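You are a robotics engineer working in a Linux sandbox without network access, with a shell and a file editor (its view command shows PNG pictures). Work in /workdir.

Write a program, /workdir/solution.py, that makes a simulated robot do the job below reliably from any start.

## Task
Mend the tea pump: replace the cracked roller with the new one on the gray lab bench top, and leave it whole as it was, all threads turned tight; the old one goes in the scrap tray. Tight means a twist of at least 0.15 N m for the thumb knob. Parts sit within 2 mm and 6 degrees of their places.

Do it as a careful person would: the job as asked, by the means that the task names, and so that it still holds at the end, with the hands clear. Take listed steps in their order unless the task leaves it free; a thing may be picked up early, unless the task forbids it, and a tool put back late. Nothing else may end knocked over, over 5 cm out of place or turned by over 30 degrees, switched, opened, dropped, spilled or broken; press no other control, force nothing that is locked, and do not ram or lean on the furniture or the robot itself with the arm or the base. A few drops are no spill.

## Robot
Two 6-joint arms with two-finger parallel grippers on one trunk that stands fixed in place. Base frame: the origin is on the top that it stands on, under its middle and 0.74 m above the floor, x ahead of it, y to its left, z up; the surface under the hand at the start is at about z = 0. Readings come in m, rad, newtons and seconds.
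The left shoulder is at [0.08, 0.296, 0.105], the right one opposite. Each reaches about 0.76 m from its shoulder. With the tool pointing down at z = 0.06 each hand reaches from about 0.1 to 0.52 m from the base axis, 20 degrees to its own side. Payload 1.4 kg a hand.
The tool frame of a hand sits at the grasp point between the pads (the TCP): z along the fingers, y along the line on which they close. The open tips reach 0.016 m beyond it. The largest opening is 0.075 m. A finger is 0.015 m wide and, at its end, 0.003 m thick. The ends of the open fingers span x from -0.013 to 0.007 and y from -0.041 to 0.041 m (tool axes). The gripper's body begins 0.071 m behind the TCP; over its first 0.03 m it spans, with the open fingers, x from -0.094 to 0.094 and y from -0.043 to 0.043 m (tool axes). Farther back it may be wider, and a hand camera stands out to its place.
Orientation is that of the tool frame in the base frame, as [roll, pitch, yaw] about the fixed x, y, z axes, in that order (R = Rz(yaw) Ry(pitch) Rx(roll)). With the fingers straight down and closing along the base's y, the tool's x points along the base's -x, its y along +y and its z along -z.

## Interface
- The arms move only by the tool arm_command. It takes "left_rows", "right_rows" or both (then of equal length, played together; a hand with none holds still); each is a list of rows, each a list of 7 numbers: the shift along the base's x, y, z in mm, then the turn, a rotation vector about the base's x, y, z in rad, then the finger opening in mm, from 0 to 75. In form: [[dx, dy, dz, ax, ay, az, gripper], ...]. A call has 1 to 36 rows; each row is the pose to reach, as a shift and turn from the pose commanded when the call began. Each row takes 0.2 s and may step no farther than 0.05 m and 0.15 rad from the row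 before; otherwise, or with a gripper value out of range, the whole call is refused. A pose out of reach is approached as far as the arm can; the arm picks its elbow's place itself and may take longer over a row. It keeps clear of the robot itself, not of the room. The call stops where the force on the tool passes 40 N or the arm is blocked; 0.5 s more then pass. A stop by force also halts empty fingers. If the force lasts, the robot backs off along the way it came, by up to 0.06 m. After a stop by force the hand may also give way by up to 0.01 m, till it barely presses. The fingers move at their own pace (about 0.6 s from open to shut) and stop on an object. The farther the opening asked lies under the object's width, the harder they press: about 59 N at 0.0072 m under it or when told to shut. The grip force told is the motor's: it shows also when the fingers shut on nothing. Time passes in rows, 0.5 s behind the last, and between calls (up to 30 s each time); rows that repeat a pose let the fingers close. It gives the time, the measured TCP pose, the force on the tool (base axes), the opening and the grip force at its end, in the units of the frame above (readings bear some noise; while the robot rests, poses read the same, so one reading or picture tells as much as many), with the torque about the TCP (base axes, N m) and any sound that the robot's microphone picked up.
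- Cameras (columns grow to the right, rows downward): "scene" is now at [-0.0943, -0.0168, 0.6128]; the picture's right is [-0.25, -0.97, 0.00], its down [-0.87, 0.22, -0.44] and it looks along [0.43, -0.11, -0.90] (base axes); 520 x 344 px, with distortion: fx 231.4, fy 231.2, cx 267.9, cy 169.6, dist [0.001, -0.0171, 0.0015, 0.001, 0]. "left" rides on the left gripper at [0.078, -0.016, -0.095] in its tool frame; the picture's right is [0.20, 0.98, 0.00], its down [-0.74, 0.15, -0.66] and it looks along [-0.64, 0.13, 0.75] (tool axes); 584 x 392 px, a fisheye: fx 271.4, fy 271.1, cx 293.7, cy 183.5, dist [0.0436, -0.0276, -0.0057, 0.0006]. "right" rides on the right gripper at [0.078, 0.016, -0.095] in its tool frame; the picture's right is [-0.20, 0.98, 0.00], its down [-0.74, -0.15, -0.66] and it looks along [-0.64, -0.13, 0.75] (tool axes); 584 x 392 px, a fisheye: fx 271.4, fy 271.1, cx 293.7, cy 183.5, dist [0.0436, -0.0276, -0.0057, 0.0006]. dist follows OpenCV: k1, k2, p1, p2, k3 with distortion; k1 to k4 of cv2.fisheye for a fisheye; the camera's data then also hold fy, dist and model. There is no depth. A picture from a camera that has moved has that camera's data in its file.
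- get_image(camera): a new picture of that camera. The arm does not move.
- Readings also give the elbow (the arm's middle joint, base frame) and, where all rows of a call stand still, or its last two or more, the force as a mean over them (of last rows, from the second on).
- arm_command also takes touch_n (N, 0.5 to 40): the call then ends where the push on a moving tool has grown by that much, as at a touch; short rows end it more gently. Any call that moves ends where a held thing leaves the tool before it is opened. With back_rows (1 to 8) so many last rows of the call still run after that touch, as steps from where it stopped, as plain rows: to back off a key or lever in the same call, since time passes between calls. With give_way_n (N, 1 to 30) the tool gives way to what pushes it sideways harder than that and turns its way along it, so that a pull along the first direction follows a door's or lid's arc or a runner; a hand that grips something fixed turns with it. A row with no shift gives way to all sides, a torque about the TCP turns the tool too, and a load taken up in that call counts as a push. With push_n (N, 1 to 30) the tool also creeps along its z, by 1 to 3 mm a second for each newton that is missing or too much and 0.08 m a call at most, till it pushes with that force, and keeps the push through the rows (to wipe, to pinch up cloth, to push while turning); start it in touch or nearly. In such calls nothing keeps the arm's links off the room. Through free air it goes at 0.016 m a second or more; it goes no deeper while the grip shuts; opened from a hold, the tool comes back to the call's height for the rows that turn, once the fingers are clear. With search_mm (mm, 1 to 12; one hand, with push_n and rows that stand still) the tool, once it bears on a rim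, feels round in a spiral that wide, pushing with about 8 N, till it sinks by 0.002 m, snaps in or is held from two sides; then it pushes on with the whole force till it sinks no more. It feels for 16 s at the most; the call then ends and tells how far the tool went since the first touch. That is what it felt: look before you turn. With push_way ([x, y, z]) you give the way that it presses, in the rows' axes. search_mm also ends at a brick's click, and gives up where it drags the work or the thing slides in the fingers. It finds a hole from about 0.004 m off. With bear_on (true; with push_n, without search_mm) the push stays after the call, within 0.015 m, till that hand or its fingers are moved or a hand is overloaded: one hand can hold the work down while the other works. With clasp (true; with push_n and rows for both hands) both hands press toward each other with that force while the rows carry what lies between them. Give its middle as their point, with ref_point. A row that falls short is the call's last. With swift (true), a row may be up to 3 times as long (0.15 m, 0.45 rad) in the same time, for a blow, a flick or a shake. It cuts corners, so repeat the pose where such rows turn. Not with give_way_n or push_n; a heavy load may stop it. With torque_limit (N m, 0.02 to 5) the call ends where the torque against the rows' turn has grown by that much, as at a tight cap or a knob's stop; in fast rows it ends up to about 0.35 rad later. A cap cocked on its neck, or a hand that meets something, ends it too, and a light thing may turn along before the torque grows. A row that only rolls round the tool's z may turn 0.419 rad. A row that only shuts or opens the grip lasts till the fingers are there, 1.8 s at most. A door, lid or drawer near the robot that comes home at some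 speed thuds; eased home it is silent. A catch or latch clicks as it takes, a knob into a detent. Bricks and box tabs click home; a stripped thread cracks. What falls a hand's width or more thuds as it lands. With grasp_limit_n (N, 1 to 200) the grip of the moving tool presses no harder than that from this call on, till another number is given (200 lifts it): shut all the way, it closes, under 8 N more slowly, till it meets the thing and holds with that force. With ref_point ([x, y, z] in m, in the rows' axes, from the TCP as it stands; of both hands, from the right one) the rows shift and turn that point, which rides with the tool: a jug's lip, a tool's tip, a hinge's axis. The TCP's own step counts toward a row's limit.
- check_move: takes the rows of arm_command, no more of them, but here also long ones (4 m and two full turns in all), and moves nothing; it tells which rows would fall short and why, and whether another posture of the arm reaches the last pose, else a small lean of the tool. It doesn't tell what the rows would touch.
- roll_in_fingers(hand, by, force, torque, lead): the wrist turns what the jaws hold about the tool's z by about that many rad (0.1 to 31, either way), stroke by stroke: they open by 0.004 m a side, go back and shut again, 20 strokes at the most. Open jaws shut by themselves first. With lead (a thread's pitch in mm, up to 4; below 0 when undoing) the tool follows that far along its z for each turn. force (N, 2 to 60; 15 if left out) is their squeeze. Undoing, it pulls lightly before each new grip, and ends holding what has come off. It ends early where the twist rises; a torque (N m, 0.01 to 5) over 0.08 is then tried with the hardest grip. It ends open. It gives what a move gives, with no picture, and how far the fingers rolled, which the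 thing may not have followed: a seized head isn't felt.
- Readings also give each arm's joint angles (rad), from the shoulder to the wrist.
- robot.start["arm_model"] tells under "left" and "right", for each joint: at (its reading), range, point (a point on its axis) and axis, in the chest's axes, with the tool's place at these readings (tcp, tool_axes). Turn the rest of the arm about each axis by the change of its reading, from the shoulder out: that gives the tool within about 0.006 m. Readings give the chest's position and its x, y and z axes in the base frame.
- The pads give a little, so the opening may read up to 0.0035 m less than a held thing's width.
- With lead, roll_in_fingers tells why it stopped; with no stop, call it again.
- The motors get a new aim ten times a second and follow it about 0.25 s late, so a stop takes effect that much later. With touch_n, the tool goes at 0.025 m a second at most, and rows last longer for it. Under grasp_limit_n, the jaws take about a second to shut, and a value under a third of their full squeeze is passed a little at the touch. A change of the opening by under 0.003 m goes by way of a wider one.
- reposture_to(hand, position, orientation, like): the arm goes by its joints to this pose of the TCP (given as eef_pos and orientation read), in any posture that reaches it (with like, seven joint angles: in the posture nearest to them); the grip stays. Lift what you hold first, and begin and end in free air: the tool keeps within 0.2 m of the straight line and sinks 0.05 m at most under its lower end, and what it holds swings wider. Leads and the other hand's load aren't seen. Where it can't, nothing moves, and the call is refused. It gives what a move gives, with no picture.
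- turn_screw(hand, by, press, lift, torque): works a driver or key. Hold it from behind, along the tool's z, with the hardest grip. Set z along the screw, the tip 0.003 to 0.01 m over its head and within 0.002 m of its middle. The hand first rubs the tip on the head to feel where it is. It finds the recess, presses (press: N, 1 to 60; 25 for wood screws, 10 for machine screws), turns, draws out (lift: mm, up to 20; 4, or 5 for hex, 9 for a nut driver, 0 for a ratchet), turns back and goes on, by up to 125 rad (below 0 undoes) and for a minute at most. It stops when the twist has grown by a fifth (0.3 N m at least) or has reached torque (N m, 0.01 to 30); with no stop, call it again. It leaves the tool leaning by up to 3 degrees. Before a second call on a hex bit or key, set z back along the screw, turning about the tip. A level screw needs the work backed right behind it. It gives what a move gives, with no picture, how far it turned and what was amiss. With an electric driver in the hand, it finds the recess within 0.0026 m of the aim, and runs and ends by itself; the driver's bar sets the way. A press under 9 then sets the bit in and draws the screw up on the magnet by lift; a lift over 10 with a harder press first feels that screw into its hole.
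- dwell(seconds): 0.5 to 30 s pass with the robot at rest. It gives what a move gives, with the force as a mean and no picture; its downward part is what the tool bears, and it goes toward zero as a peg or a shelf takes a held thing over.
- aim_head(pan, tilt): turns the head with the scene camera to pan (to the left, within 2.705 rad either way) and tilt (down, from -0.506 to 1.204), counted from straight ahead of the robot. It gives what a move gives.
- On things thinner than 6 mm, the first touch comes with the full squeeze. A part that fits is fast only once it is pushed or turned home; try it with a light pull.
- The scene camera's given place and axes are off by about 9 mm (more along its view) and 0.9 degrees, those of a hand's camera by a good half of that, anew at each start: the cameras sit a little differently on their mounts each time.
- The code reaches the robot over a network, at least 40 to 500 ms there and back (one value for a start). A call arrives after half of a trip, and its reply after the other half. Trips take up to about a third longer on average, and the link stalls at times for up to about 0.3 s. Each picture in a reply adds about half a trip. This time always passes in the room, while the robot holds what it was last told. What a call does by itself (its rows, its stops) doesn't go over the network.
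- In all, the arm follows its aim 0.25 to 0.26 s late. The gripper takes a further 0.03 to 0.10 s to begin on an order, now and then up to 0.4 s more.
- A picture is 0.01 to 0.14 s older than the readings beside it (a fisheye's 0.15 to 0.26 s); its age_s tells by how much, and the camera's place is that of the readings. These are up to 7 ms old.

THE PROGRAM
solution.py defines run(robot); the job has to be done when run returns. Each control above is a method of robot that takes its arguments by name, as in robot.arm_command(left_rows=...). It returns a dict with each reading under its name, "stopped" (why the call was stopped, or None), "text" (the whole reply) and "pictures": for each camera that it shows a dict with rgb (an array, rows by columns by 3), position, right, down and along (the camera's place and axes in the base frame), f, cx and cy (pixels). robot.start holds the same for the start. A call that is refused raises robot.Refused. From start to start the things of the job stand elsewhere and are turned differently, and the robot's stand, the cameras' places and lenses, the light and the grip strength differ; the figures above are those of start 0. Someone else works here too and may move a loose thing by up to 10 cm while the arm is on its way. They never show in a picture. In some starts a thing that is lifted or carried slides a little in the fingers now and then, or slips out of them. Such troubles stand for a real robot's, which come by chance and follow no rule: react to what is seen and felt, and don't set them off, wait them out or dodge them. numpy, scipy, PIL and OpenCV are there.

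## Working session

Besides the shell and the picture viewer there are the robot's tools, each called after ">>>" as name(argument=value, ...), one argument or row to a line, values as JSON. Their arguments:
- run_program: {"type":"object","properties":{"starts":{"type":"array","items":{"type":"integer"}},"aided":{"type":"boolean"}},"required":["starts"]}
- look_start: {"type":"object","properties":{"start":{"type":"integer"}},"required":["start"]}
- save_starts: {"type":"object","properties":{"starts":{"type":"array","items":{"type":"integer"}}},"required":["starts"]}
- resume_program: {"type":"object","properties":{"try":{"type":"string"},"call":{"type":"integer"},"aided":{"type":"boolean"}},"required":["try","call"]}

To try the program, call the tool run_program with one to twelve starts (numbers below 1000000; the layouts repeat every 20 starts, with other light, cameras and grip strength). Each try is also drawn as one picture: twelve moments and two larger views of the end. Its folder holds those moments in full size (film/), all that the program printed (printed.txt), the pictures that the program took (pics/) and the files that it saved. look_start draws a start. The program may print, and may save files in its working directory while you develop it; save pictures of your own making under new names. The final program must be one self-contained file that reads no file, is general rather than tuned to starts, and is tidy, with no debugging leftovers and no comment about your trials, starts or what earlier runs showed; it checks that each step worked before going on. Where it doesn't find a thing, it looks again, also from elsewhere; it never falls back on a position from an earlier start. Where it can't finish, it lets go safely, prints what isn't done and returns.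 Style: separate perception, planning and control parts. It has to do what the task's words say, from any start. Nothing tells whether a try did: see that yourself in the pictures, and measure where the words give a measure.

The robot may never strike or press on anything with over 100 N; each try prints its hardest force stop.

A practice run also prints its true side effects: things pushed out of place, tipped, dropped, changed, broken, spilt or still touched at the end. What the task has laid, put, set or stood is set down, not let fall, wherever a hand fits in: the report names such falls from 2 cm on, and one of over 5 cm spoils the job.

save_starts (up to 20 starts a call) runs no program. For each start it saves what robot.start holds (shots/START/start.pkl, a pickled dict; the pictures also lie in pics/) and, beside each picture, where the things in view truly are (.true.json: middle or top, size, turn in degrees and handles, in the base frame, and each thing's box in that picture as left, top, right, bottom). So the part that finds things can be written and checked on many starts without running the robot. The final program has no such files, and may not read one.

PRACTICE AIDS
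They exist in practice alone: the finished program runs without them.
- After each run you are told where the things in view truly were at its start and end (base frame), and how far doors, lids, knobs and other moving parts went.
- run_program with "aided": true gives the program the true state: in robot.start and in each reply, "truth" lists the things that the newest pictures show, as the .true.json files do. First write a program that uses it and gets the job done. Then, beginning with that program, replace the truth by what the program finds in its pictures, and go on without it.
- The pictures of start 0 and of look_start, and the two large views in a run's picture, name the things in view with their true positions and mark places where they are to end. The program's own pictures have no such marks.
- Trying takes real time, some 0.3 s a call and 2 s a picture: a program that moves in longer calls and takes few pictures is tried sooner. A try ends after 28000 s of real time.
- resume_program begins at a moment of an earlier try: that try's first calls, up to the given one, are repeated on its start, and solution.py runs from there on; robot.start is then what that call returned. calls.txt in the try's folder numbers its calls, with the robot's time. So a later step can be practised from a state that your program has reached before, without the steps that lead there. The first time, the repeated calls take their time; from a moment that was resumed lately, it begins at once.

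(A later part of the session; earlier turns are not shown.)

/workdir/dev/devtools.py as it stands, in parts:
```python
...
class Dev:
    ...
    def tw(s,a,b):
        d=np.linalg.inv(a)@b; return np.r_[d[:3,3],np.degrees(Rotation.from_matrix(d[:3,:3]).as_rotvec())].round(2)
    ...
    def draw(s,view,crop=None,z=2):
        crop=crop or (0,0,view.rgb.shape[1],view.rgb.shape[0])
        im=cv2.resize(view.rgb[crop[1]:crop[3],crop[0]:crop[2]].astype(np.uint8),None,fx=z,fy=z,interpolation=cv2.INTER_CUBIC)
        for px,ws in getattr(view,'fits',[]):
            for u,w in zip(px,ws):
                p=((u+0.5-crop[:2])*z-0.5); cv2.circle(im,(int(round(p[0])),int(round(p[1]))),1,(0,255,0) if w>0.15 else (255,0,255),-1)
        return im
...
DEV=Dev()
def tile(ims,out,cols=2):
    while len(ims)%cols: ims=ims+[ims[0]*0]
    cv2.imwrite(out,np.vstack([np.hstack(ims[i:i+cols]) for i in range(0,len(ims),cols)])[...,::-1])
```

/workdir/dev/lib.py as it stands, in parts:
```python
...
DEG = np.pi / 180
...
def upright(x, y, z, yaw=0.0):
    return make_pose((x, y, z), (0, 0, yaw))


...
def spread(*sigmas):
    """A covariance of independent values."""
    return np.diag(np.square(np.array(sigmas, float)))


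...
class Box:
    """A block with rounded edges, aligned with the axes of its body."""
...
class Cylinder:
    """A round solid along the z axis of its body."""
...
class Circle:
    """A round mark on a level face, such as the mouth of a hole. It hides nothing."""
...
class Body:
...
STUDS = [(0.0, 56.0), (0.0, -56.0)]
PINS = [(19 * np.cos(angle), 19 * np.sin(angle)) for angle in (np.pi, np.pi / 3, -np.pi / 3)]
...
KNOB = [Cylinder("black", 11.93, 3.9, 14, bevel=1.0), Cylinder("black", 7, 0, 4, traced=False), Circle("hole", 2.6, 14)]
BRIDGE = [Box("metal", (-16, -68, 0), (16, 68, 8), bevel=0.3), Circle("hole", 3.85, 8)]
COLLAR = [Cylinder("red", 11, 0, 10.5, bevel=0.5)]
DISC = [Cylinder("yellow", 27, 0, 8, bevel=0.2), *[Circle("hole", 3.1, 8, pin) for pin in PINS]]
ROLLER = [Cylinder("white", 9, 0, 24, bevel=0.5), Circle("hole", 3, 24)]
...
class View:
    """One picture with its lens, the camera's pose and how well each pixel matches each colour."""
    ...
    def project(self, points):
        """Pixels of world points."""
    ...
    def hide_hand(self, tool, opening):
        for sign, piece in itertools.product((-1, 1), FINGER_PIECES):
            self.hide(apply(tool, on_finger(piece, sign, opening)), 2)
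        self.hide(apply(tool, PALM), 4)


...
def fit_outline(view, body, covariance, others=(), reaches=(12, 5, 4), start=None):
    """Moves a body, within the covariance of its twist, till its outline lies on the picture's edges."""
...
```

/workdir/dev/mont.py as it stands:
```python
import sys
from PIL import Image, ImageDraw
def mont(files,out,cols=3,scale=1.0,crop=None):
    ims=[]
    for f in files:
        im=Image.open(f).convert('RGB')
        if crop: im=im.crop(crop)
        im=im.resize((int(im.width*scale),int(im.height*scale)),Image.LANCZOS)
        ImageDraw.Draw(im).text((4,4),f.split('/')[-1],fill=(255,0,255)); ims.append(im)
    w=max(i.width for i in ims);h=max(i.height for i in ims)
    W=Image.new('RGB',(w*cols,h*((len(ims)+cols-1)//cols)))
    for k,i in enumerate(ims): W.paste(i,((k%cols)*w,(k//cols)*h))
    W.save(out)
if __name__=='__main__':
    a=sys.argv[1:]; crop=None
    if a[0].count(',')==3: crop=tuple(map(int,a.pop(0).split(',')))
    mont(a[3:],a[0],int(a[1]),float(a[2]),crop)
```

>>> resume_program(
  try="006_start0",
  call=223,
  aided=true,
)

```text
start 0: the program ran to its end; ended at 874 s after 230 calls; force stops 0; side effects: none; picture: runs/007_start0/film.png
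truly, at the start (base frame, m): roller middle [0.278, 0.053, 0.012], turned 44.0 degrees; rotor disc middle [0.285, -0.075, 0.093], turned -90.0 degrees; bearing bridge middle [0.285, -0.075, 0.112], turned -90.0 degrees; thumb knob middle [0.285, -0.019, 0.123], turned -90.0 degrees; thumb knob middle [0.285, -0.131, 0.123], turned -90.0 degrees; cracked roller middle [0.266, -0.075, 0.077], turned -90.0 degrees; scrap tray top [0.22, -0.221, 0.004], turned -118.0 degrees; sample cup middle [0.435, -0.383, 0.049], turned -90.0 degrees; cup lid middle [0.33, -0.377, 0.007], turned -90.0 degrees; sample cup middle [0.435, -0.458, 0.049], turned -90.0 degrees; leaflet middle [0.478, 0.043, 0.133], turned -91.0 degrees; cup lid middle [0.243, -0.377, 0.007], turned -90.0 degrees; scrap tray middle [0.22, -0.221, 0.013], turned -118.0 degrees; sample cup middle [0.435, -0.533, 0.049], turned -90.0 degrees; sample cup middle [0.435, -0.608, 0.049], turned -90.0 degrees; tasting board middle [0.285, -0.595, 0.016], turned -90.0 degrees
truly, at the end (base frame, m): roller middle [0.278, 0.053, 0.012], turned 44.0 degrees; roller middle [0.294, -0.091, 0.077], turned -90.0 degrees; roller middle [0.294, -0.058, 0.077], turned -93.0 degrees; rotor disc middle [0.162, 0.055, 0.004], turned -17.0 degrees; bearing bridge middle [0.102, -0.103, 0.004], turned -91.0 degrees; shaft collar middle [0.173, -0.014, 0.005], turned -17.0 degrees; thumb knob middle [0.173, -0.064, 0.007], turned -78.0 degrees; thumb knob middle [0.173, -0.114, 0.007], turned -105.0 degrees; cracked roller middle [0.219, -0.221, 0.016], turned 0.0 degrees; scrap tray top [0.22, -0.221, 0.004], turned -118.0 degrees; scrap tray middle [0.22, -0.221, 0.013], turned -118.0 degrees; leaflet middle [0.478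, 0.043, 0.133], turned -91.0 degrees; cup lid middle [0.33, -0.377, 0.007], turned -90.0 degrees; cup lid middle [0.243, -0.377, 0.007], turned -90.0 degrees; sample cup middle [0.435, -0.383, 0.049], turned -90.0 degrees; sample cup middle [0.435, -0.458, 0.049], turned -90.0 degrees
 -0.04  0.07] corr [ 0.52 -0.19 -0.   -0.   -0.04  0.07]
[228] look right 196 203 innov [-0.33  0.36 -0.62  0.03 -0.12 -0.07] corr [-0.31  0.34 -0.61  0.02 -0.11 -0.06]
[230] look right 158 170 innov [-0.27 -0.15  0.13  0.1  -0.04  0.03] corr [-0.25 -0.14  0.12  0.09 -0.03  0.03]
[230] [{'name': 'roller', 'centre': [0.278, 0.053, 0.012], 'size': [0.018, 0.017, 0.024], 'yaw': 44.0, 'tilt': 0, 'foot_top_z': [0.0, 0.024]}, {'name': 'roller', 'centre': [0.294, -0.091, 0.077], 'size': [0.018, 0.017, 0.024], 'yaw': -90.0, 'tilt': 0, 'foot_top_z': [0.065, 0.089]}, {'name': 'roller', 'centre': [0.294, -0.058, 0.077], 'size': [0.018, 0.017, 0.024], 'yaw': -93.0, 'tilt': 0, 'foot_top_z': [0.065, 0.089]}, {'name': 'rotor disc', 'centre': [0.162, 0.055, 0.004], 'size': [0.054, 0.053, 0.008], 'yaw': -17.0, 'tilt': 0, 'foot_top_z': [0.0, 0.008]}, {'name': 'bearing bridge', 'centre': [0.102, -0.103, 0.004], 'size': [0.136, 0.032, 0.008], 'yaw': -91.0, 'tilt': 0, 'foot_top_z': [0.0, 0.008]}, {'name': 'shaft collar', 'centre': [0.173, -0.014, 0.005], 'size': [0.022, 0.021, 0.01], 'yaw': -17.0, 'tilt': 0, 'foot_top_z': [0.0, 0.011]}, {'name': 'thumb knob', 'centre': [0.173, -0.064, 0.007], 'size': [0.024, 0.024, 0.014], 'yaw': -78.0, 'tilt': 0, 'foot_top_z': [0.0, 0.014]}, {'name': 'thumb knob', 'centre': [0.173, -0.114, 0.007], 'size': [0.024, 0.024, 0.014], 'yaw': -105.0, 'tilt': 0, 'foot_top_z': [0.0, 0.014]}, {'name': 'cracked roller', 'centre': [0.219, -0.221, 0.016], 'size': [0.018, 0.017, 0.024], 'yaw':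 0.0, 'tilt': 0, 'foot_top_z': [0.004, 0.028]}, {'name': 'scrap tray', 'top': [0.22, -0.221, 0.004], 'size': [0.072, 0.102], 'yaw': -118.0}, {'name': 'scrap tray', 'centre': [0.22, -0.221, 0.013], 'size': [0.08, 0.11, 0.025], 'yaw': -118.0, 'tilt': 0, 'foot_top_z': [0.0, 0.025]}, {'name': 'leaflet', 'centre': [0.478, 0.043, 0.133], 'size': [0.42, 0.193, 0.265], 'yaw': -91.0, 'tilt': 0, 'foot_top_z': [0.0, 0.265]}, {'name': 'cup lid', 'centre': [0.33, -0.377, 0.007], 'size': [0.054, 0.053, 0.013], 'yaw': -90.0, 'tilt': 0, 'foot_top_z': [0.0, 0.013]}, {'name': 'cup lid', 'centre': [0.243, -0.377, 0.007], 'size': [0.054, 0.053, 0.013], 'yaw': -90.0, 'tilt': 0, 'foot_top_z': [0.0, 0.013]}, {'name': 'sample cup', 'centre': [0.435, -0.383, 0.049], 'size': [0.049, 0.048, 0.047], 'yaw': -90.0, 'tilt': 0, 'foot_top_z': [0.025, 0.072]}, {'name': 'sample cup', 'centre': [0.435, -0.458, 0.049], 'size': [0.049, 0.048, 0.047], 'yaw': -90.0, 'tilt': 0, 'foot_top_z': [0.025, 0.072]}]
```

```bash
cd /workdir; sed 's/ corr .*//' runs/007_start0/printed.txt | head -n -1 | cut -c1-150
```

```text
[0] True
[3] look right 126 173 innov [-4.31 -9.34  6.29  3.36  1.4  -3.33]
[5] look right 49 150 innov [-2.45 -0.64 -0.36 -0.25 -0.53 -0.07]
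[6] put [-2.12 -0.28  1.68 -0.07 -0.04  0.14] [1.  1.3 1.5]
[7] look right 86 125 innov [-3.09 -5.65  2.29 -0.55 -0.02 -0.08]
[7] [([0.0, 56.0, 123.0], -90.0, 0), ([-113.0, -39.0, 10.0], -105.0, 2)]
[10] look right 78 156 innov [-1.01 -0.22 -0.09 -0.66  0.31 -0.13]
[12] look right 124 204 innov [ 0.52  2.   -0.23 -0.25 -0.3  -0.41]
[12] [([0.0, 56.0, 123.0], -90.0, 0), ([-112.0, -39.0, 7.0], -105.0, 0)]
[14] look right 226 250 innov [ 2.51 -5.53 -5.27 -0.14  0.85 -0.24]
[16] look right 228 243 innov [ 0.81 -0.58 -0.44 -0.11  0.2  -0.04]
[22] look right 215 233 innov [-0.11 -0.78 -0.09  0.01  0.09  0.05]
[23] 0 439.4 None 23.0 [-1.13 -1.3  -0.06 -0.06  0.1  -0.23] 0.21 [-1.5 -2.7 -4.8]
[25] 1 448.8 None 22.8 [ 0.08 -1.52 -1.67  0.06 -0.23  1.06] 1.64 [-0.1 -0.5 -2.7]
[27] 2 458.1 None 22.5 [ 0.58 -1.58  0.24  0.02 -0.34  0.78] -0.32 [-1.6 -0.8 -4.6]
[29] 3 467.5 None 23.0 [-0.34 -0.98 -0.59  0.18 -0.21  0.78] 0.63 [-1.1 -1.7 -3.2]
[31] look right 211 235 innov [ 0.69  0.08 -0.07 -0.1   0.14 -0.06]
[31] [([0.0, 56.0, 124.0], -12.0, 0), ([-112.0, -39.0, 7.0], -105.0, 0)]
[32] 4 477.2 None 22.7 [ 0.85 -1.38 -0.17 -0.33  0.23  0.91] 0.05 [-1.3 -0.7 -4.2]
[34] 5 486.6 None 22.5 [-1.49 -1.22 -1.24 -0.15 -0.33  1.07] 1.43 [-2.  -0.8 -3. ]
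[36] 6 496.0 None 23.0 [-0.21 -1.06 -0.74 -0.19 -0.44  0.78] 0.76 [-0.6 -0.2 -2.8]
[38] 7 505.3 None 22.5 [-0.59 -0.67  0.11 -0.03 -0.64  0.67] -0.02 [-1.8 -1.  -4.9]
[40] look right 208 235 innov [ 0.43  0.04 -0.12 -0.1   0.09 -0.09]
[40] [([0.0, 56.0, 125.0], 66.0, 0), ([-112.0, -39.0, 7.0], -105.0, 0)]
[41] 8 515.0 None 22.5 [ 0.03 -1.06 -0.04 -0.12 -0.07  0.75] 0.03 [-1.6 -1.  -4.1]
[43] 9 524.4 None 23.0 [-0.61 -0.76 -0.54 -0.16 -0.54  1.02] 0.62 [-0.6 -1.8 -4.3]
[45] 10 533.7 None 22.5 [ 0.41 -0.71 -2.43 -0.22  0.02  0.92] 2.35 [-2.4 -2.5 -7.8]
[47] 11 543.3 None 22.5 [-0.46 -0.59  0.41 -0.13 -0.24  0.63] -0.34 [-0.2 -0.6 -4.9]
[49] look right 211 237 innov [ 0.28  0.03 -0.08 -0.07  0.05 -0.07]
[49] [([0.0, 56.0, 126.0], 145.0, 0), ([-112.0, -39.0, 7.0], -105.0, 0)]
[50] 12 552.9 None 23.0 [ 0.03 -0.66 -0.06  0.03 -0.11  0.93] 0.05 [-1.8 -2.  -4.6]
[52] 13 562.6 None 22.4 [-1.55 -1.03 -1.94 -0.21 -0.12  0.81] 2.13 [-1.1 -1.3 -3.3]
[54] 14 571.8 None 22.8 [-1.01 -0.6  -0.59 -0.07 -0.4   0.86] 0.73 [ 1.1  0.7 -2.2]
[56] 15 581.1 None 22.8 [-1.02 -0.5  -1.85  0.02 -0.48  0.41] 1.98 [-3.1 -3.7 -4.3]
[58] look right 210 238 innov [ 0.17  0.1  -0.18 -0.08  0.03 -0.08]
[58] [([0.0, 56.0, 127.0], -140.0, 0), ([-112.0, -39.0, 7.0], -105.0, 0)]
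[59] 16 590.9 None 22.5 [-0.77 -1.08 -0.4  -0.49 -0.23  0.89] 0.51 [-0.4 -0.4 -3.1]
[61] 17 600.2 None 23.0 [-0.74 -1.41 -0.08 -0.53 -0.18  1.  ] 0.18 [-2.6 -2.2 -4.1]
[63] 18 610.0 None 22.7 [-0.04 -1.08  0.08 -0.18 -0.19  0.73] -0.08 [-1.  -0.5 -3.7]
[65] 19 619.4 None 22.5 [-0.21 -0.24 -4.95  0.18 -0.5   0.73] 4.93 [-0.6 -0.1 -0.8]
[67] look right 53 56 innov [ 0.68  1.36 -0.24 -0.4   0.12  0.1 ]
[69] look right 58 150 innov [-0.    0.13 -0.37  0.03 -0.06 -0.02]
[73] look right 95 158 innov [ 0.15  0.19 -0.16  0.02 -0.1   0.01]
[73] [([-112.0, 11.0, 7.0], -78.0, 0), ([-112.0, -39.0, 7.0], -105.0, 0)]
[76] look right 185 196 innov [-0.24 -1.56 -0.43  0.18 -0.12 -0.02]
[78] look right 209 214 innov [ 1.71  0.15 -0.58 -0.45 -0.11  0.08]
[80] look right 148 155 innov [ 0.57  0.21  0.12 -0.12 -0.15  0.08]
[82] look right 132 134 innov [-1.09  0.86 -1.15 -0.05 -0.36 -0.02]
[84] look right 118 136 innov [-1.32 -0.95 -0.61  0.17 -0.18 -0.01]
[86] look right 178 183 innov [ 0.63 -0.19 -0.3  -0.11 -0.05  0.06]
[88] look right 177 189 innov [ 0.71 -0.39 -0.52 -0.1  -0.    0.04]
[91] look right 148 165 innov [ 0.9   0.38  0.06 -0.23 -0.07  0.06]
[92] width 31.6 [ 0.83  0.24  0.88  0.31 -0.23 -0.05]
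[93] look right 173 200 innov [ 1.34  0.23 -0.45 -0.28 -0.37  0.03]
[94] None [-0.7 -1.4 -3.1] 31.6
[95] look right 172 197 innov [ 0.22 -0.52 -0.28 -0.11 -0.07  0.08]
[95] [([1.0, 3.0, 140.0], -90.0, 0)]
[97] look right 117 229 innov [-0.48 -0.62 -0.37  0.04 -0.1  -0.01]
[99] look right 65 154 innov [-0.22 -0.3  -0.02  0.04  0.08 -0.03]
[100] put [-1.29 -0.16  1.45 -0.24  0.03  0.25] [-0.8 -1.   0.4]
[101] look right 49 131 innov [ -2.84 -13.53   1.22  -0.55  -0.36  -0.13]
[101] [([-184.0, -28.0, 7.0], -90.0, 1)]
[104] look right 88 180 innov [-0.77 -0.3   0.13 -0.02  0.03 -0.13]
[106] look right 151 242 innov [-1.12  0.46  0.11 -0.1  -0.15 -0.15]
[106] [([-183.0, -28.0, 4.0], -91.0, 0)]
[109] look right 215 229 innov [-0.16 -0.42  0.31  0.01 -0.06 -0.06]
[111] look right 223 234 innov [ 0.8  -0.07 -0.41 -0.15 -0.07  0.09]
[113] look right 163 173 innov [ 0.36 -0.09 -0.03  0.01 -0.13  0.08]
[115] look right 161 168 innov [-0.66  0.82 -0.84  0.02 -0.23 -0.05]
[117] look right 156 170 innov [-0.39 -0.27 -0.01  0.12 -0.07 -0.01]
[119] look right 235 243 innov [-0.55 -0.8  -0.31  0.08 -0.14  0.16]
[121] look right 220 234 innov [ 0.08 -0.87 -0.11  0.07 -0.07  0.14]
[128] look right 205 229 innov [ 0.45 -0.5  -0.02 -0.01 -0.04  0.06]
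[129] width 20.2 [ 0.93  0.12  0.21 -0.07 -0.32  0.02]
[130] look right 207 231 innov [ 0.04 -0.58  0.   -0.09 -0.18  0.16]
[131]    TEXT arm_command heard: pop
[131] None [-1.1 -0.6 -0.7] 20.2
[132] look right 211 231 innov [-0.27  0.02 -0.25 -0.01 -0.14  0.04]
[132] [([2.0, 1.0, 136.0], -90.0, 0)]
[134] look right 67 162 innov [-0.14  0.67  0.03  0.05 -0.1   0.07]
[136] look right 51 132 innov [-0.19  0.42 -0.05  0.01  0.   -0.  ]
[137] put [-0.54  0.38  1.79 -0.28  0.35 -0.08] [0.4 1.  0.8]
[138] look right 60 118 innov [-2.81 -5.81  2.73  0.12 -0.43 -0.1 ]
[138] [([-113.0, 61.0, 6.0], -17.0, 0)]
[141] look right 68 150 innov [-0.43  0.79  0.06 -0.01 -0.1   0.05]
[143] look right 110 185 innov [-1.09  1.69 -0.09 -0.04 -0.24 -0.07]
[143] [([-112.0, 61.0, 5.0], -17.0, 0)]
[146] look right 218 226 innov [-0.17  0.11 -0.09 -0.04 -0.03 -0.06]
[148] look right 224 232 innov [ 0.68 -0.   -0.31 -0.16 -0.07  0.08]
[150] look right 165 174 innov [ 0.38  0.02 -0.08 -0.04 -0.12  0.06]
[152] look right 155 169 innov [-0.57  0.5  -0.83  0.03 -0.18 -0.07]
[154] look right 155 171 innov [-0.12 -0.2  -0.1   0.09  0.   -0.02]
[156] look right 237 249 innov [-0.37 -0.32 -0.35  0.03 -0.07  0.11]
[158] look right 212 236 innov [ 0.02 -0.85 -0.19  0.02 -0.04  0.12]
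[167] look right 197 234 innov [ 0.1  -0.47  0.15 -0.   -0.03  0.09]
[168] width 52.6 [-0.25  0.06 -0.78 -0.01 -0.35 -0.01]
[169] look right 200 228 innov [ 0.38 -0.63  0.08 -0.08 -0.1   0.1 ]
[170] None [-1.5 -1.6 -0.7] 52.6
[171] look right 193 234 innov [-0.37 -0.2   0.18  0.03 -0.1   0.07]
[171] [([1.0, 1.0, 134.0], -90.0, 1)]
[173] look right 73 92 innov [ 0.33  0.15  0.26 -0.07  0.01  0.12]
[175] look right 51 68 innov [ 0.01  0.28  0.23 -0.03 -0.06  0.01]
[176] put [-0.21 -0.23  0.63 -0.03 -0.2  -0.23] [-0.3  0.4  0. ]
[177] look right 58 66 innov [ 0.23 -2.71 -1.99  0.14  0.09  0.09]
[177] [([-123.0, 130.0, 5.0], -17.0, 1)]
[180] look right 66 83 innov [-0.05  0.43  0.37 -0.09 -0.06  0.07]
[182] look right 103 122 innov [-0.95  0.54  0.54 -0.12 -0.14 -0.08]
[182] [([-123.0, 130.0, 4.0], -17.0, 0)]
[185] look right 215 221 innov [ 0.11  0.1  -0.05 -0.01 -0.03 -0.06]
[187] look right 254 264 innov [ 0.48 -0.35 -0.24 -0.09 -0.04  0.07]
[189] look right 181 188 innov [ 0.6   0.13 -0.18 -0.02 -0.05  0.05]
[191] look right 190 201 innov [-0.54  0.78 -0.79  0.03 -0.16 -0.07]
[193] look right 156 173 innov [-0.13 -0.03 -0.03  0.06 -0.02 -0.04]
[195] look right 243 263 innov [-0.7  -0.47 -0.56 -0.07 -0.08  0.11]
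[197] look right 179 216 innov [-0.47 -0.88 -0.33 -0.    0.13  0.11]
[204] look right 181 212 innov [ 0.19 -0.22 -0.39 -0.06  0.16  0.02]
[205] width 16.9 [-0.42 -0.18  0.78  0.07  0.03 -0.11]
[206] look right 190 215 innov [-0.03 -0.55 -0.56 -0.13  0.41  0.04]
[207] None [ 0.5 -1.1 -1. ] 16.9
[208] look right 221 252 innov [-0.68 -0.1  -0.13 -0.07  0.03  0.04]
[208] [([-19.0, 0.0, 119.0], -90.0, 0)]
[210] look right 39 76 innov [-0.22 -0.08 -0.39  0.01 -0.07 -0.02]
[212] look right 19 43 innov [-0.06  0.13 -0.06 -0.01 -0.01 -0.02]
[213] put [-0.05 -0.26  1.61  0.16 -0.04 -0.08] [ 0.6 -0.1  0.9]
[214] look right 21 48 innov [-4.89  2.37 -2.07 -0.03 -0.24 -1.01]
[214] [([-66.0, -146.0, 16.0], 0.0, 0)]
[217] look right 54 87 innov [-0.01  0.21 -0.05 -0.03 -0.01 -0.02]
[219] look right 185 236 innov [-0.14  0.78 -0.27  0.02 -0.14 -0.21]
[219] [([-66.0, -146.0, 16.0], 0.0, 0)]
[222] look right 202 217 innov [-0.51  0.1   0.01 -0.03 -0.07  0.04]
[224] look right 254 263 innov [ 0.44 -0.4  -0.25 -0.05 -0.07  0.06]
[226] look right 165 176 innov [ 0.54 -0.2   0.   -0.   -0.04  0.07]
[228] look right 196 203 innov [-0.33  0.36 -0.62  0.03 -0.12 -0.07]
[230] look right 158 170 innov [-0.27 -0.15  0.13  0.1  -0.04  0.03]
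```

View /workdir/runs/007_start0/film.png

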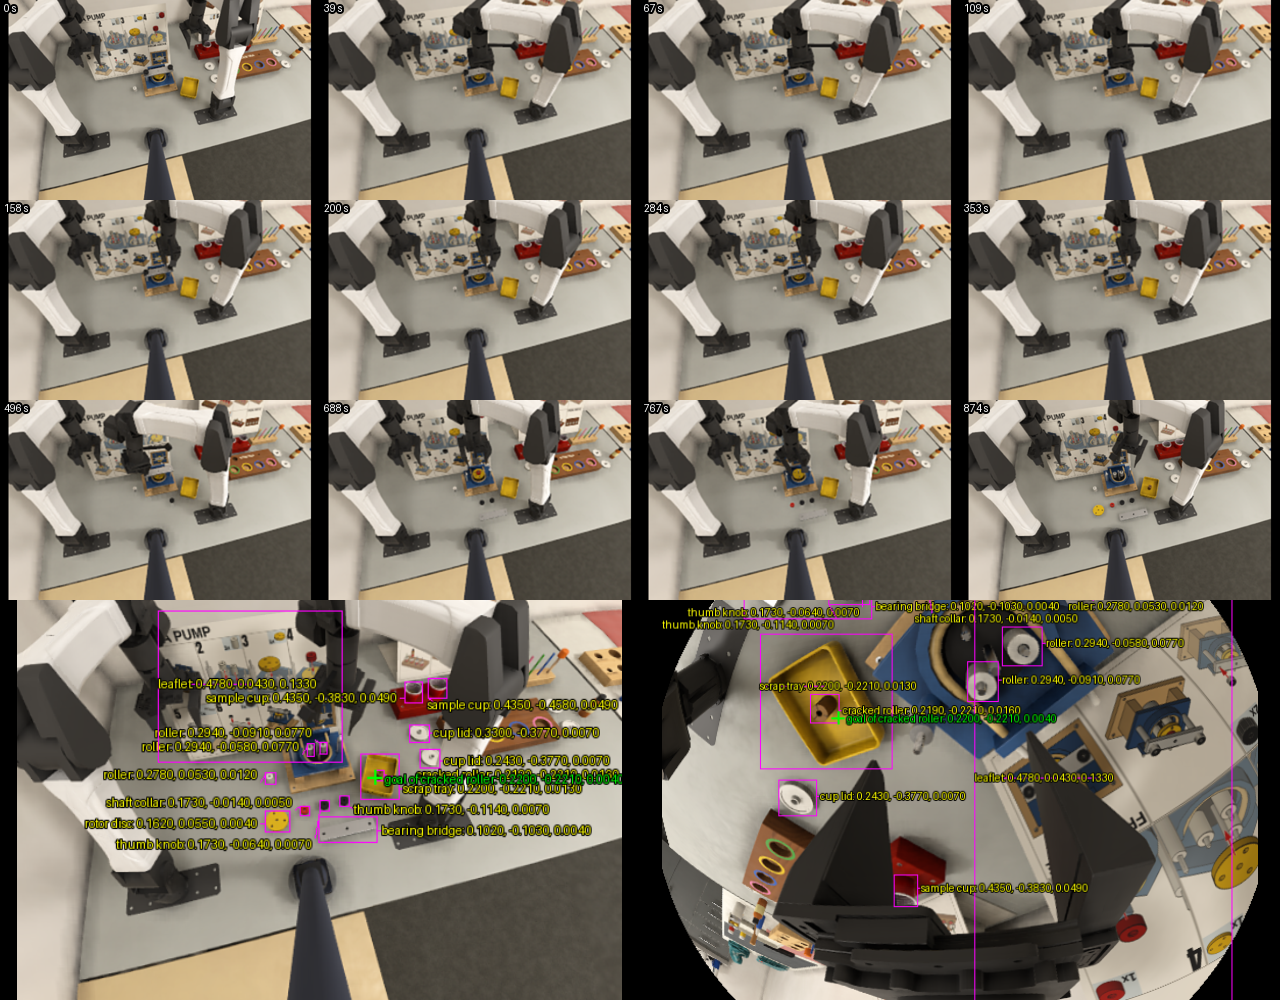

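```bash
cd /workdir; o=runs/007_start0/ov; python3 dev/mont.py 300,0,900,480 v/a.png 3 0.8 $o/0078.jpg $o/0109.jpg $o/0111.jpg $o/0146.jpg $o/0148.jpg $o/0185.jpg $o/0187.jpg $o/0222.jpg $o/0224.jpg
```

```text
(no output)
```

View /workdir/v/a.png

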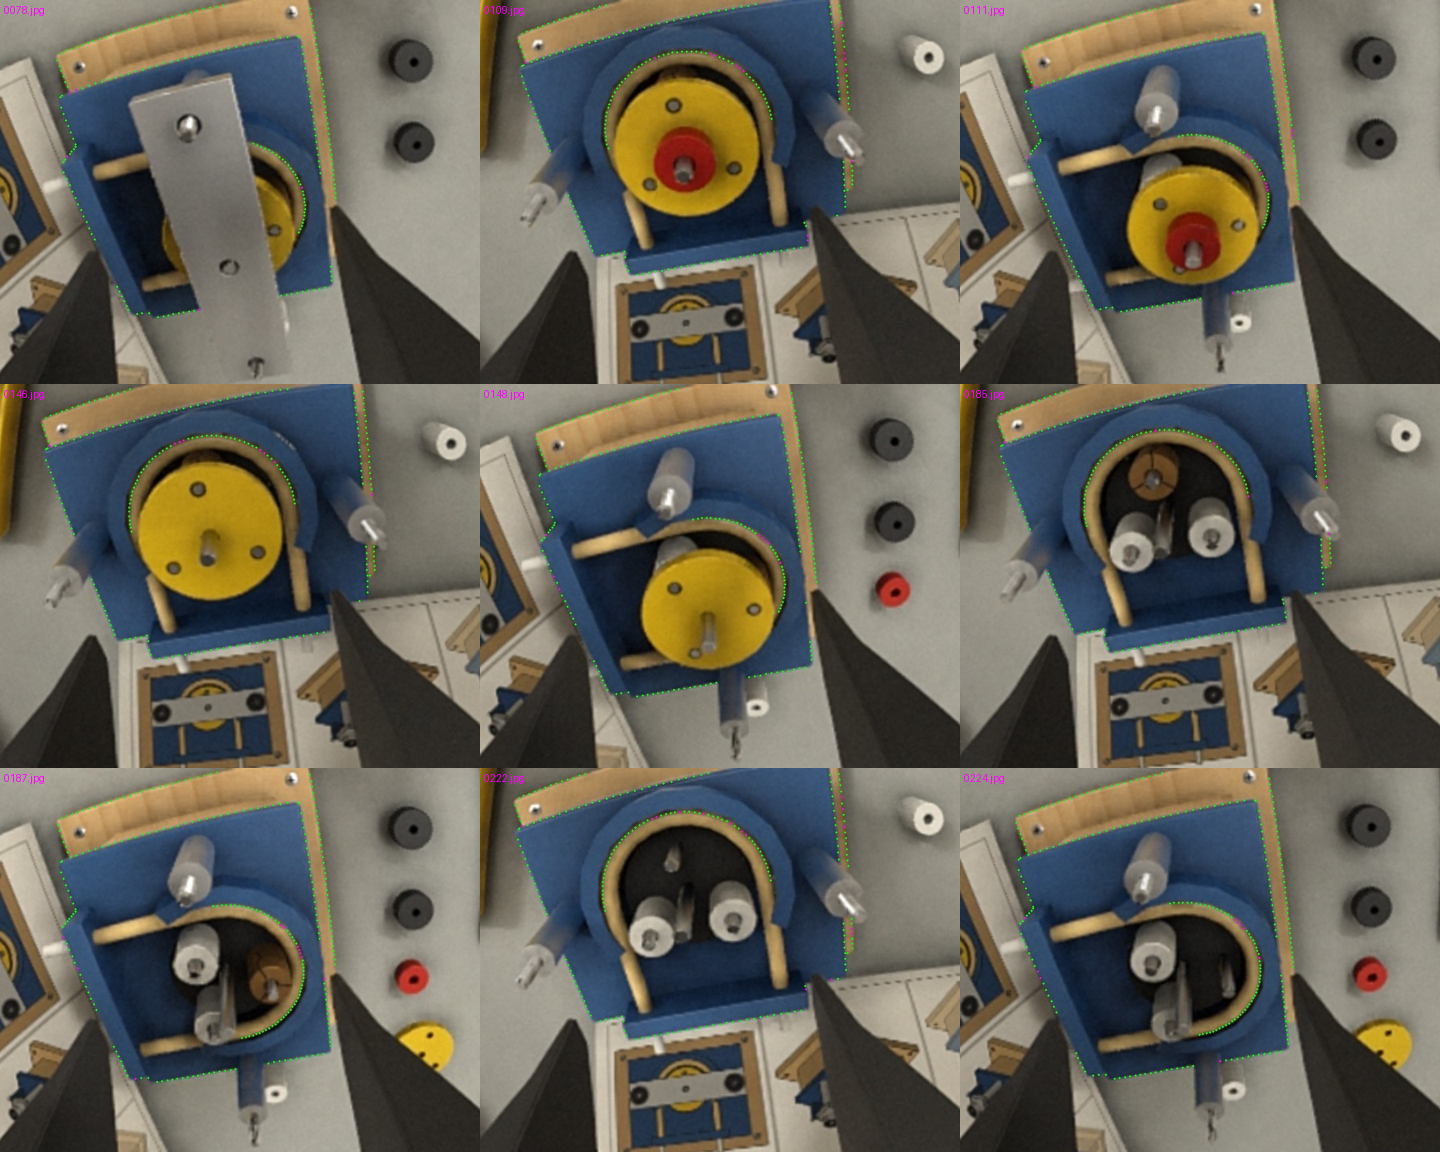

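```bash
cd /workdir/dev; cat > rl.py <<'E'
from lib import *
from devtools import tile
import pickle
def load(run,call,pose=None):
    r=pickle.load(open(f'/workdir/runs/{run}/raw/{call:04d}.pkl','rb'))
    v=View(list(r['pictures'].values())[0]); v.truth=r.get('truth')
    if pose is not None: v.pose=pose
    return v
def zoom(v,centre,half=32,z=6,marks=(),gamma=0.7):
    c=v.project(np.array(centre,float)).round().astype(int)
    pad=cv2.copyMakeBorder(v.rgb,200,200,200,200,cv2.BORDER_CONSTANT)
    im=pad[c[1]-half+200:c[1]+half+200,c[0]-half+200:c[0]+half+200]
    im=cv2.resize((255*(im/255)**gamma).astype(np.uint8),None,fx=z,fy=z,interpolation=cv2.INTER_CUBIC)
    for pts,col in marks:
        for u in v.project(np.array(pts,float)):
            p=((u+0.5-(c-half))*z-0.5).round().astype(int); cv2.circle(im,tuple(map(int,p)),1,col,-1)
    return im
def ring(c,r,z,n=16): a=np.linspace(0,2*np.pi,n,endpoint=False); return np.c_[c[0]+r*np.cos(a),c[1]+r*np.sin(a),np.full(n,z)]
E
python3 - <<'E'
from rl import *
L={l[0]:l for l in pickle.load(open('../runs/007_start0/log.pkl','rb'))}
ims=[]
for call,c,zs,r in [(109,(0,56),(108,116,121,126),2.5),(109,(0,-56),(108,116,121,126),2.5),(117,(0,-56),(108,116,121,126),2.5),(113,(0,56),(108,116,121,126),2.5),
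   (146,(0,0),(97,110,115),3),(148,(0,0),(97,110,115),3),(152,(0,0),(97,110,115),3),(111,(0,0),(107.5,110,115),3),
   (224,PINS[0],(65,90,95),2.5),(228,PINS[0],(65,90,95),2.5),(224,PINS[2],(89,95),2.5),(222,PINS[1],(89,95),2.5)]:
    v=load('007_start0',call,L[call][2])
    ims.append(zoom(v,(*c,zs[-2]),half=22,z=8,marks=[([(*c,z) for z in zs],(255,0,255)),(ring(c,r,zs[0]),(0,255,0))]))
tile(ims,'../v/a.png',4)
E
cd ..; o=runs/007_start0/ov; python3 dev/mont.py v/b.png 2 0.65 $o/0005.jpg $o/0097.jpg $o/0099.jpg $o/0104.jpg $o/0173.jpg $o/0212.jpg
```

```text
(no output)
```

View /workdir/v/a.png

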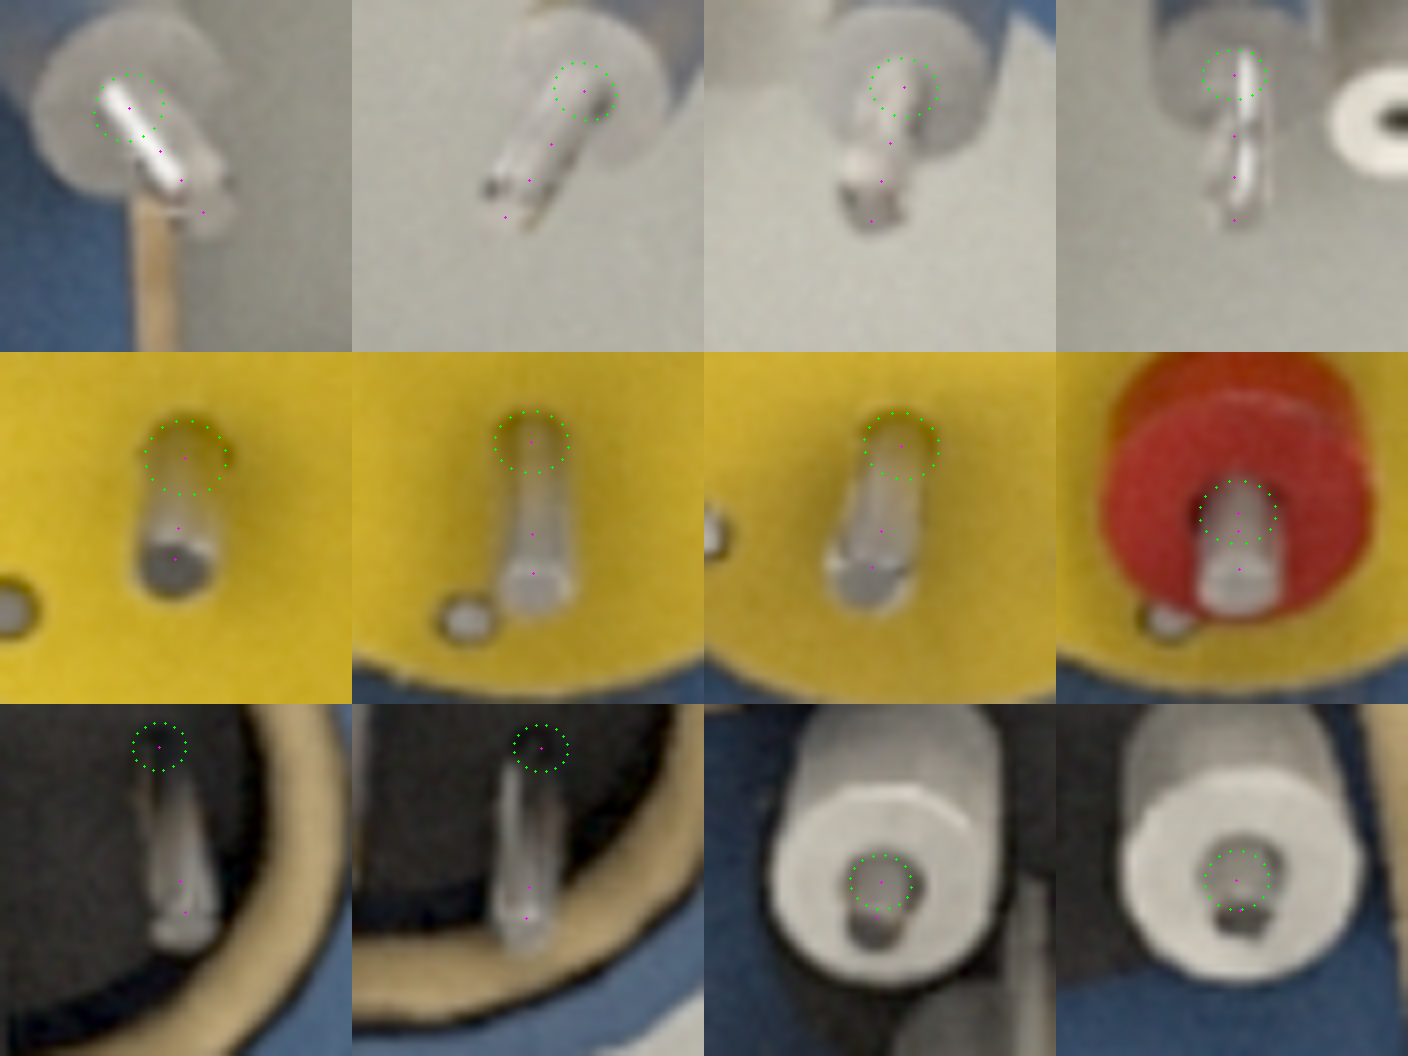

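View /workdir/v/b.png

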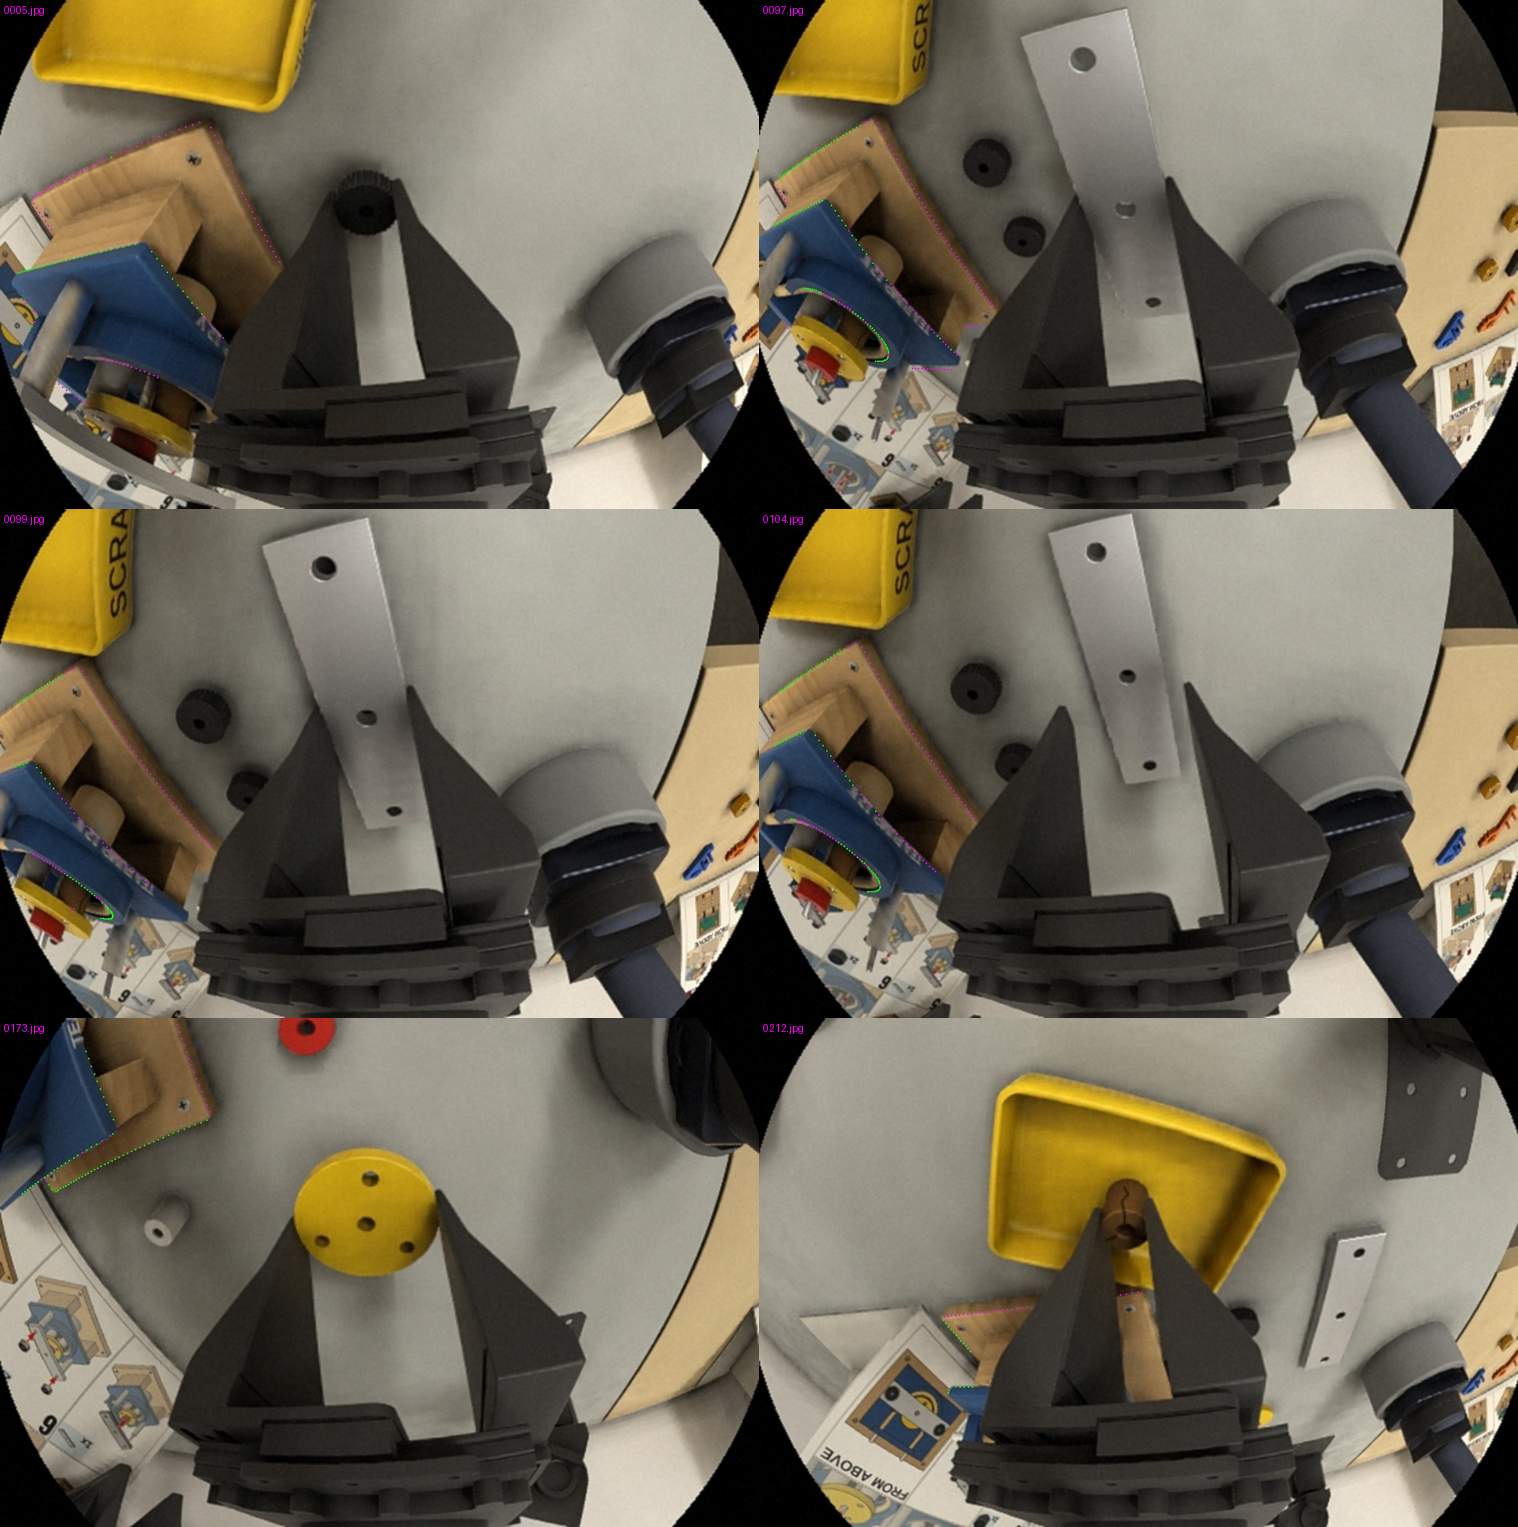

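```bash
cd /workdir/dev; cat > ba.py <<'E'
from rl import *
import lib,sys
L=[l for l in pickle.load(open('../runs/007_start0/log.pkl','rb'))]
P0=dict(bx0=-59.7,bx1=75.1,by=84.7,bz0=0.5,bz1=10.7,px0=-45.5,px1=61.9,py=67.65,pz0=52.3,pz1=60,pb=1.25,wx0=52.3,wx1=62,wy=43.8,wz=82,hr=34.7,hz=75,hb=0.0)
def pump(p):
    return [Box("wood",(p['bx0'],-p['by'],p['bz0']),(p['bx1'],p['by'],p['bz1']),bevel=0.5),
    Box("wood", (-38, -65, 10), (54, 65, 52), traced=False),
    Box("blue",(p['px0'],-p['py'],p['pz0']),(p['px1'],p['py'],p['pz1']),bevel=p['pb']),
    Box("blue",(p['wx0'],-p['wy'],54),(p['wx1'],p['wy'],p['wz']),bevel=0.4),
    Cylinder("blue", 43, 58, 74.5, traced=False),
    Circle("wood",p['hr'],p['hz'],bevel=p['hb'],arc=(np.pi/2,1.5*np.pi)),
    *[Cylinder("steel", 7, 58, 108, stud, traced=False) for stud in STUDS]]
def standing(c):
    s=[Body(ROLLER,upright(*q,65)) for q in PINS[(0 if c<207 else 1):]]
    if c<66: s.append(Body(KNOB,upright(0,56,116)))
    if c<94: s.append(Body(BRIDGE,upright(0,0,108)))
    if c<131: s.append(Body(COLLAR,upright(0,0,97)))
    if c<170: s.append(Body(DISC,upright(0,0,89)))
    return s
if __name__=='__main__':
    ims=[]
    for c,tag,pose,tool,op,anch in L:
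        if c not in (5,12,97,99,104,106,134,173): continue
        v=load('007_start0',c,pose); v.hide_hand(tool,op)
        f=fit_outline(v,Body(pump(P0),np.eye(4)),spread(3,3,3,DEG,DEG,DEG),standing(c),(14,6,4,4))
        print(c,tag,f.matched,f.traced,DEV.tw(f.pose@tool,tool))
        ims.append(DEV.draw(v,(0,0,240,392),2 ))
    tile(ims[:3]+ims[4:7],'../v/a.png',3)
E
python3 ba.py
```

```text
5 thumb knob near 117 158 [ 0.6   4.78 -5.45 -0.99 -0.73 -0.46]
12 thumb knob high 161 206 [ 1.36  3.07 -5.39 -0.9  -0.1  -0.02]
97 bearing bridge over 160 236 [-0.21  4.36 -4.53 -0.59 -0.2   0.4 ]
99 bearing bridge near 70 122 [-1.33  2.61 -3.43 -0.8   0.49  0.78]
104 bearing bridge parked 111 184 [-0.43  0.78 -0.83 -0.18  0.77 -0.03]
106 bearing bridge high 195 240 [ 0.86  3.64 -1.61  0.31 -0.33  0.09]
134 shaft collar over 113 166 [ 0.71  2.06 -0.93  0.12 -0.41  0.15]
173 rotor disc over 90 96 [ 0.02  1.26 -2.04 -0.58  0.14  0.05]
```

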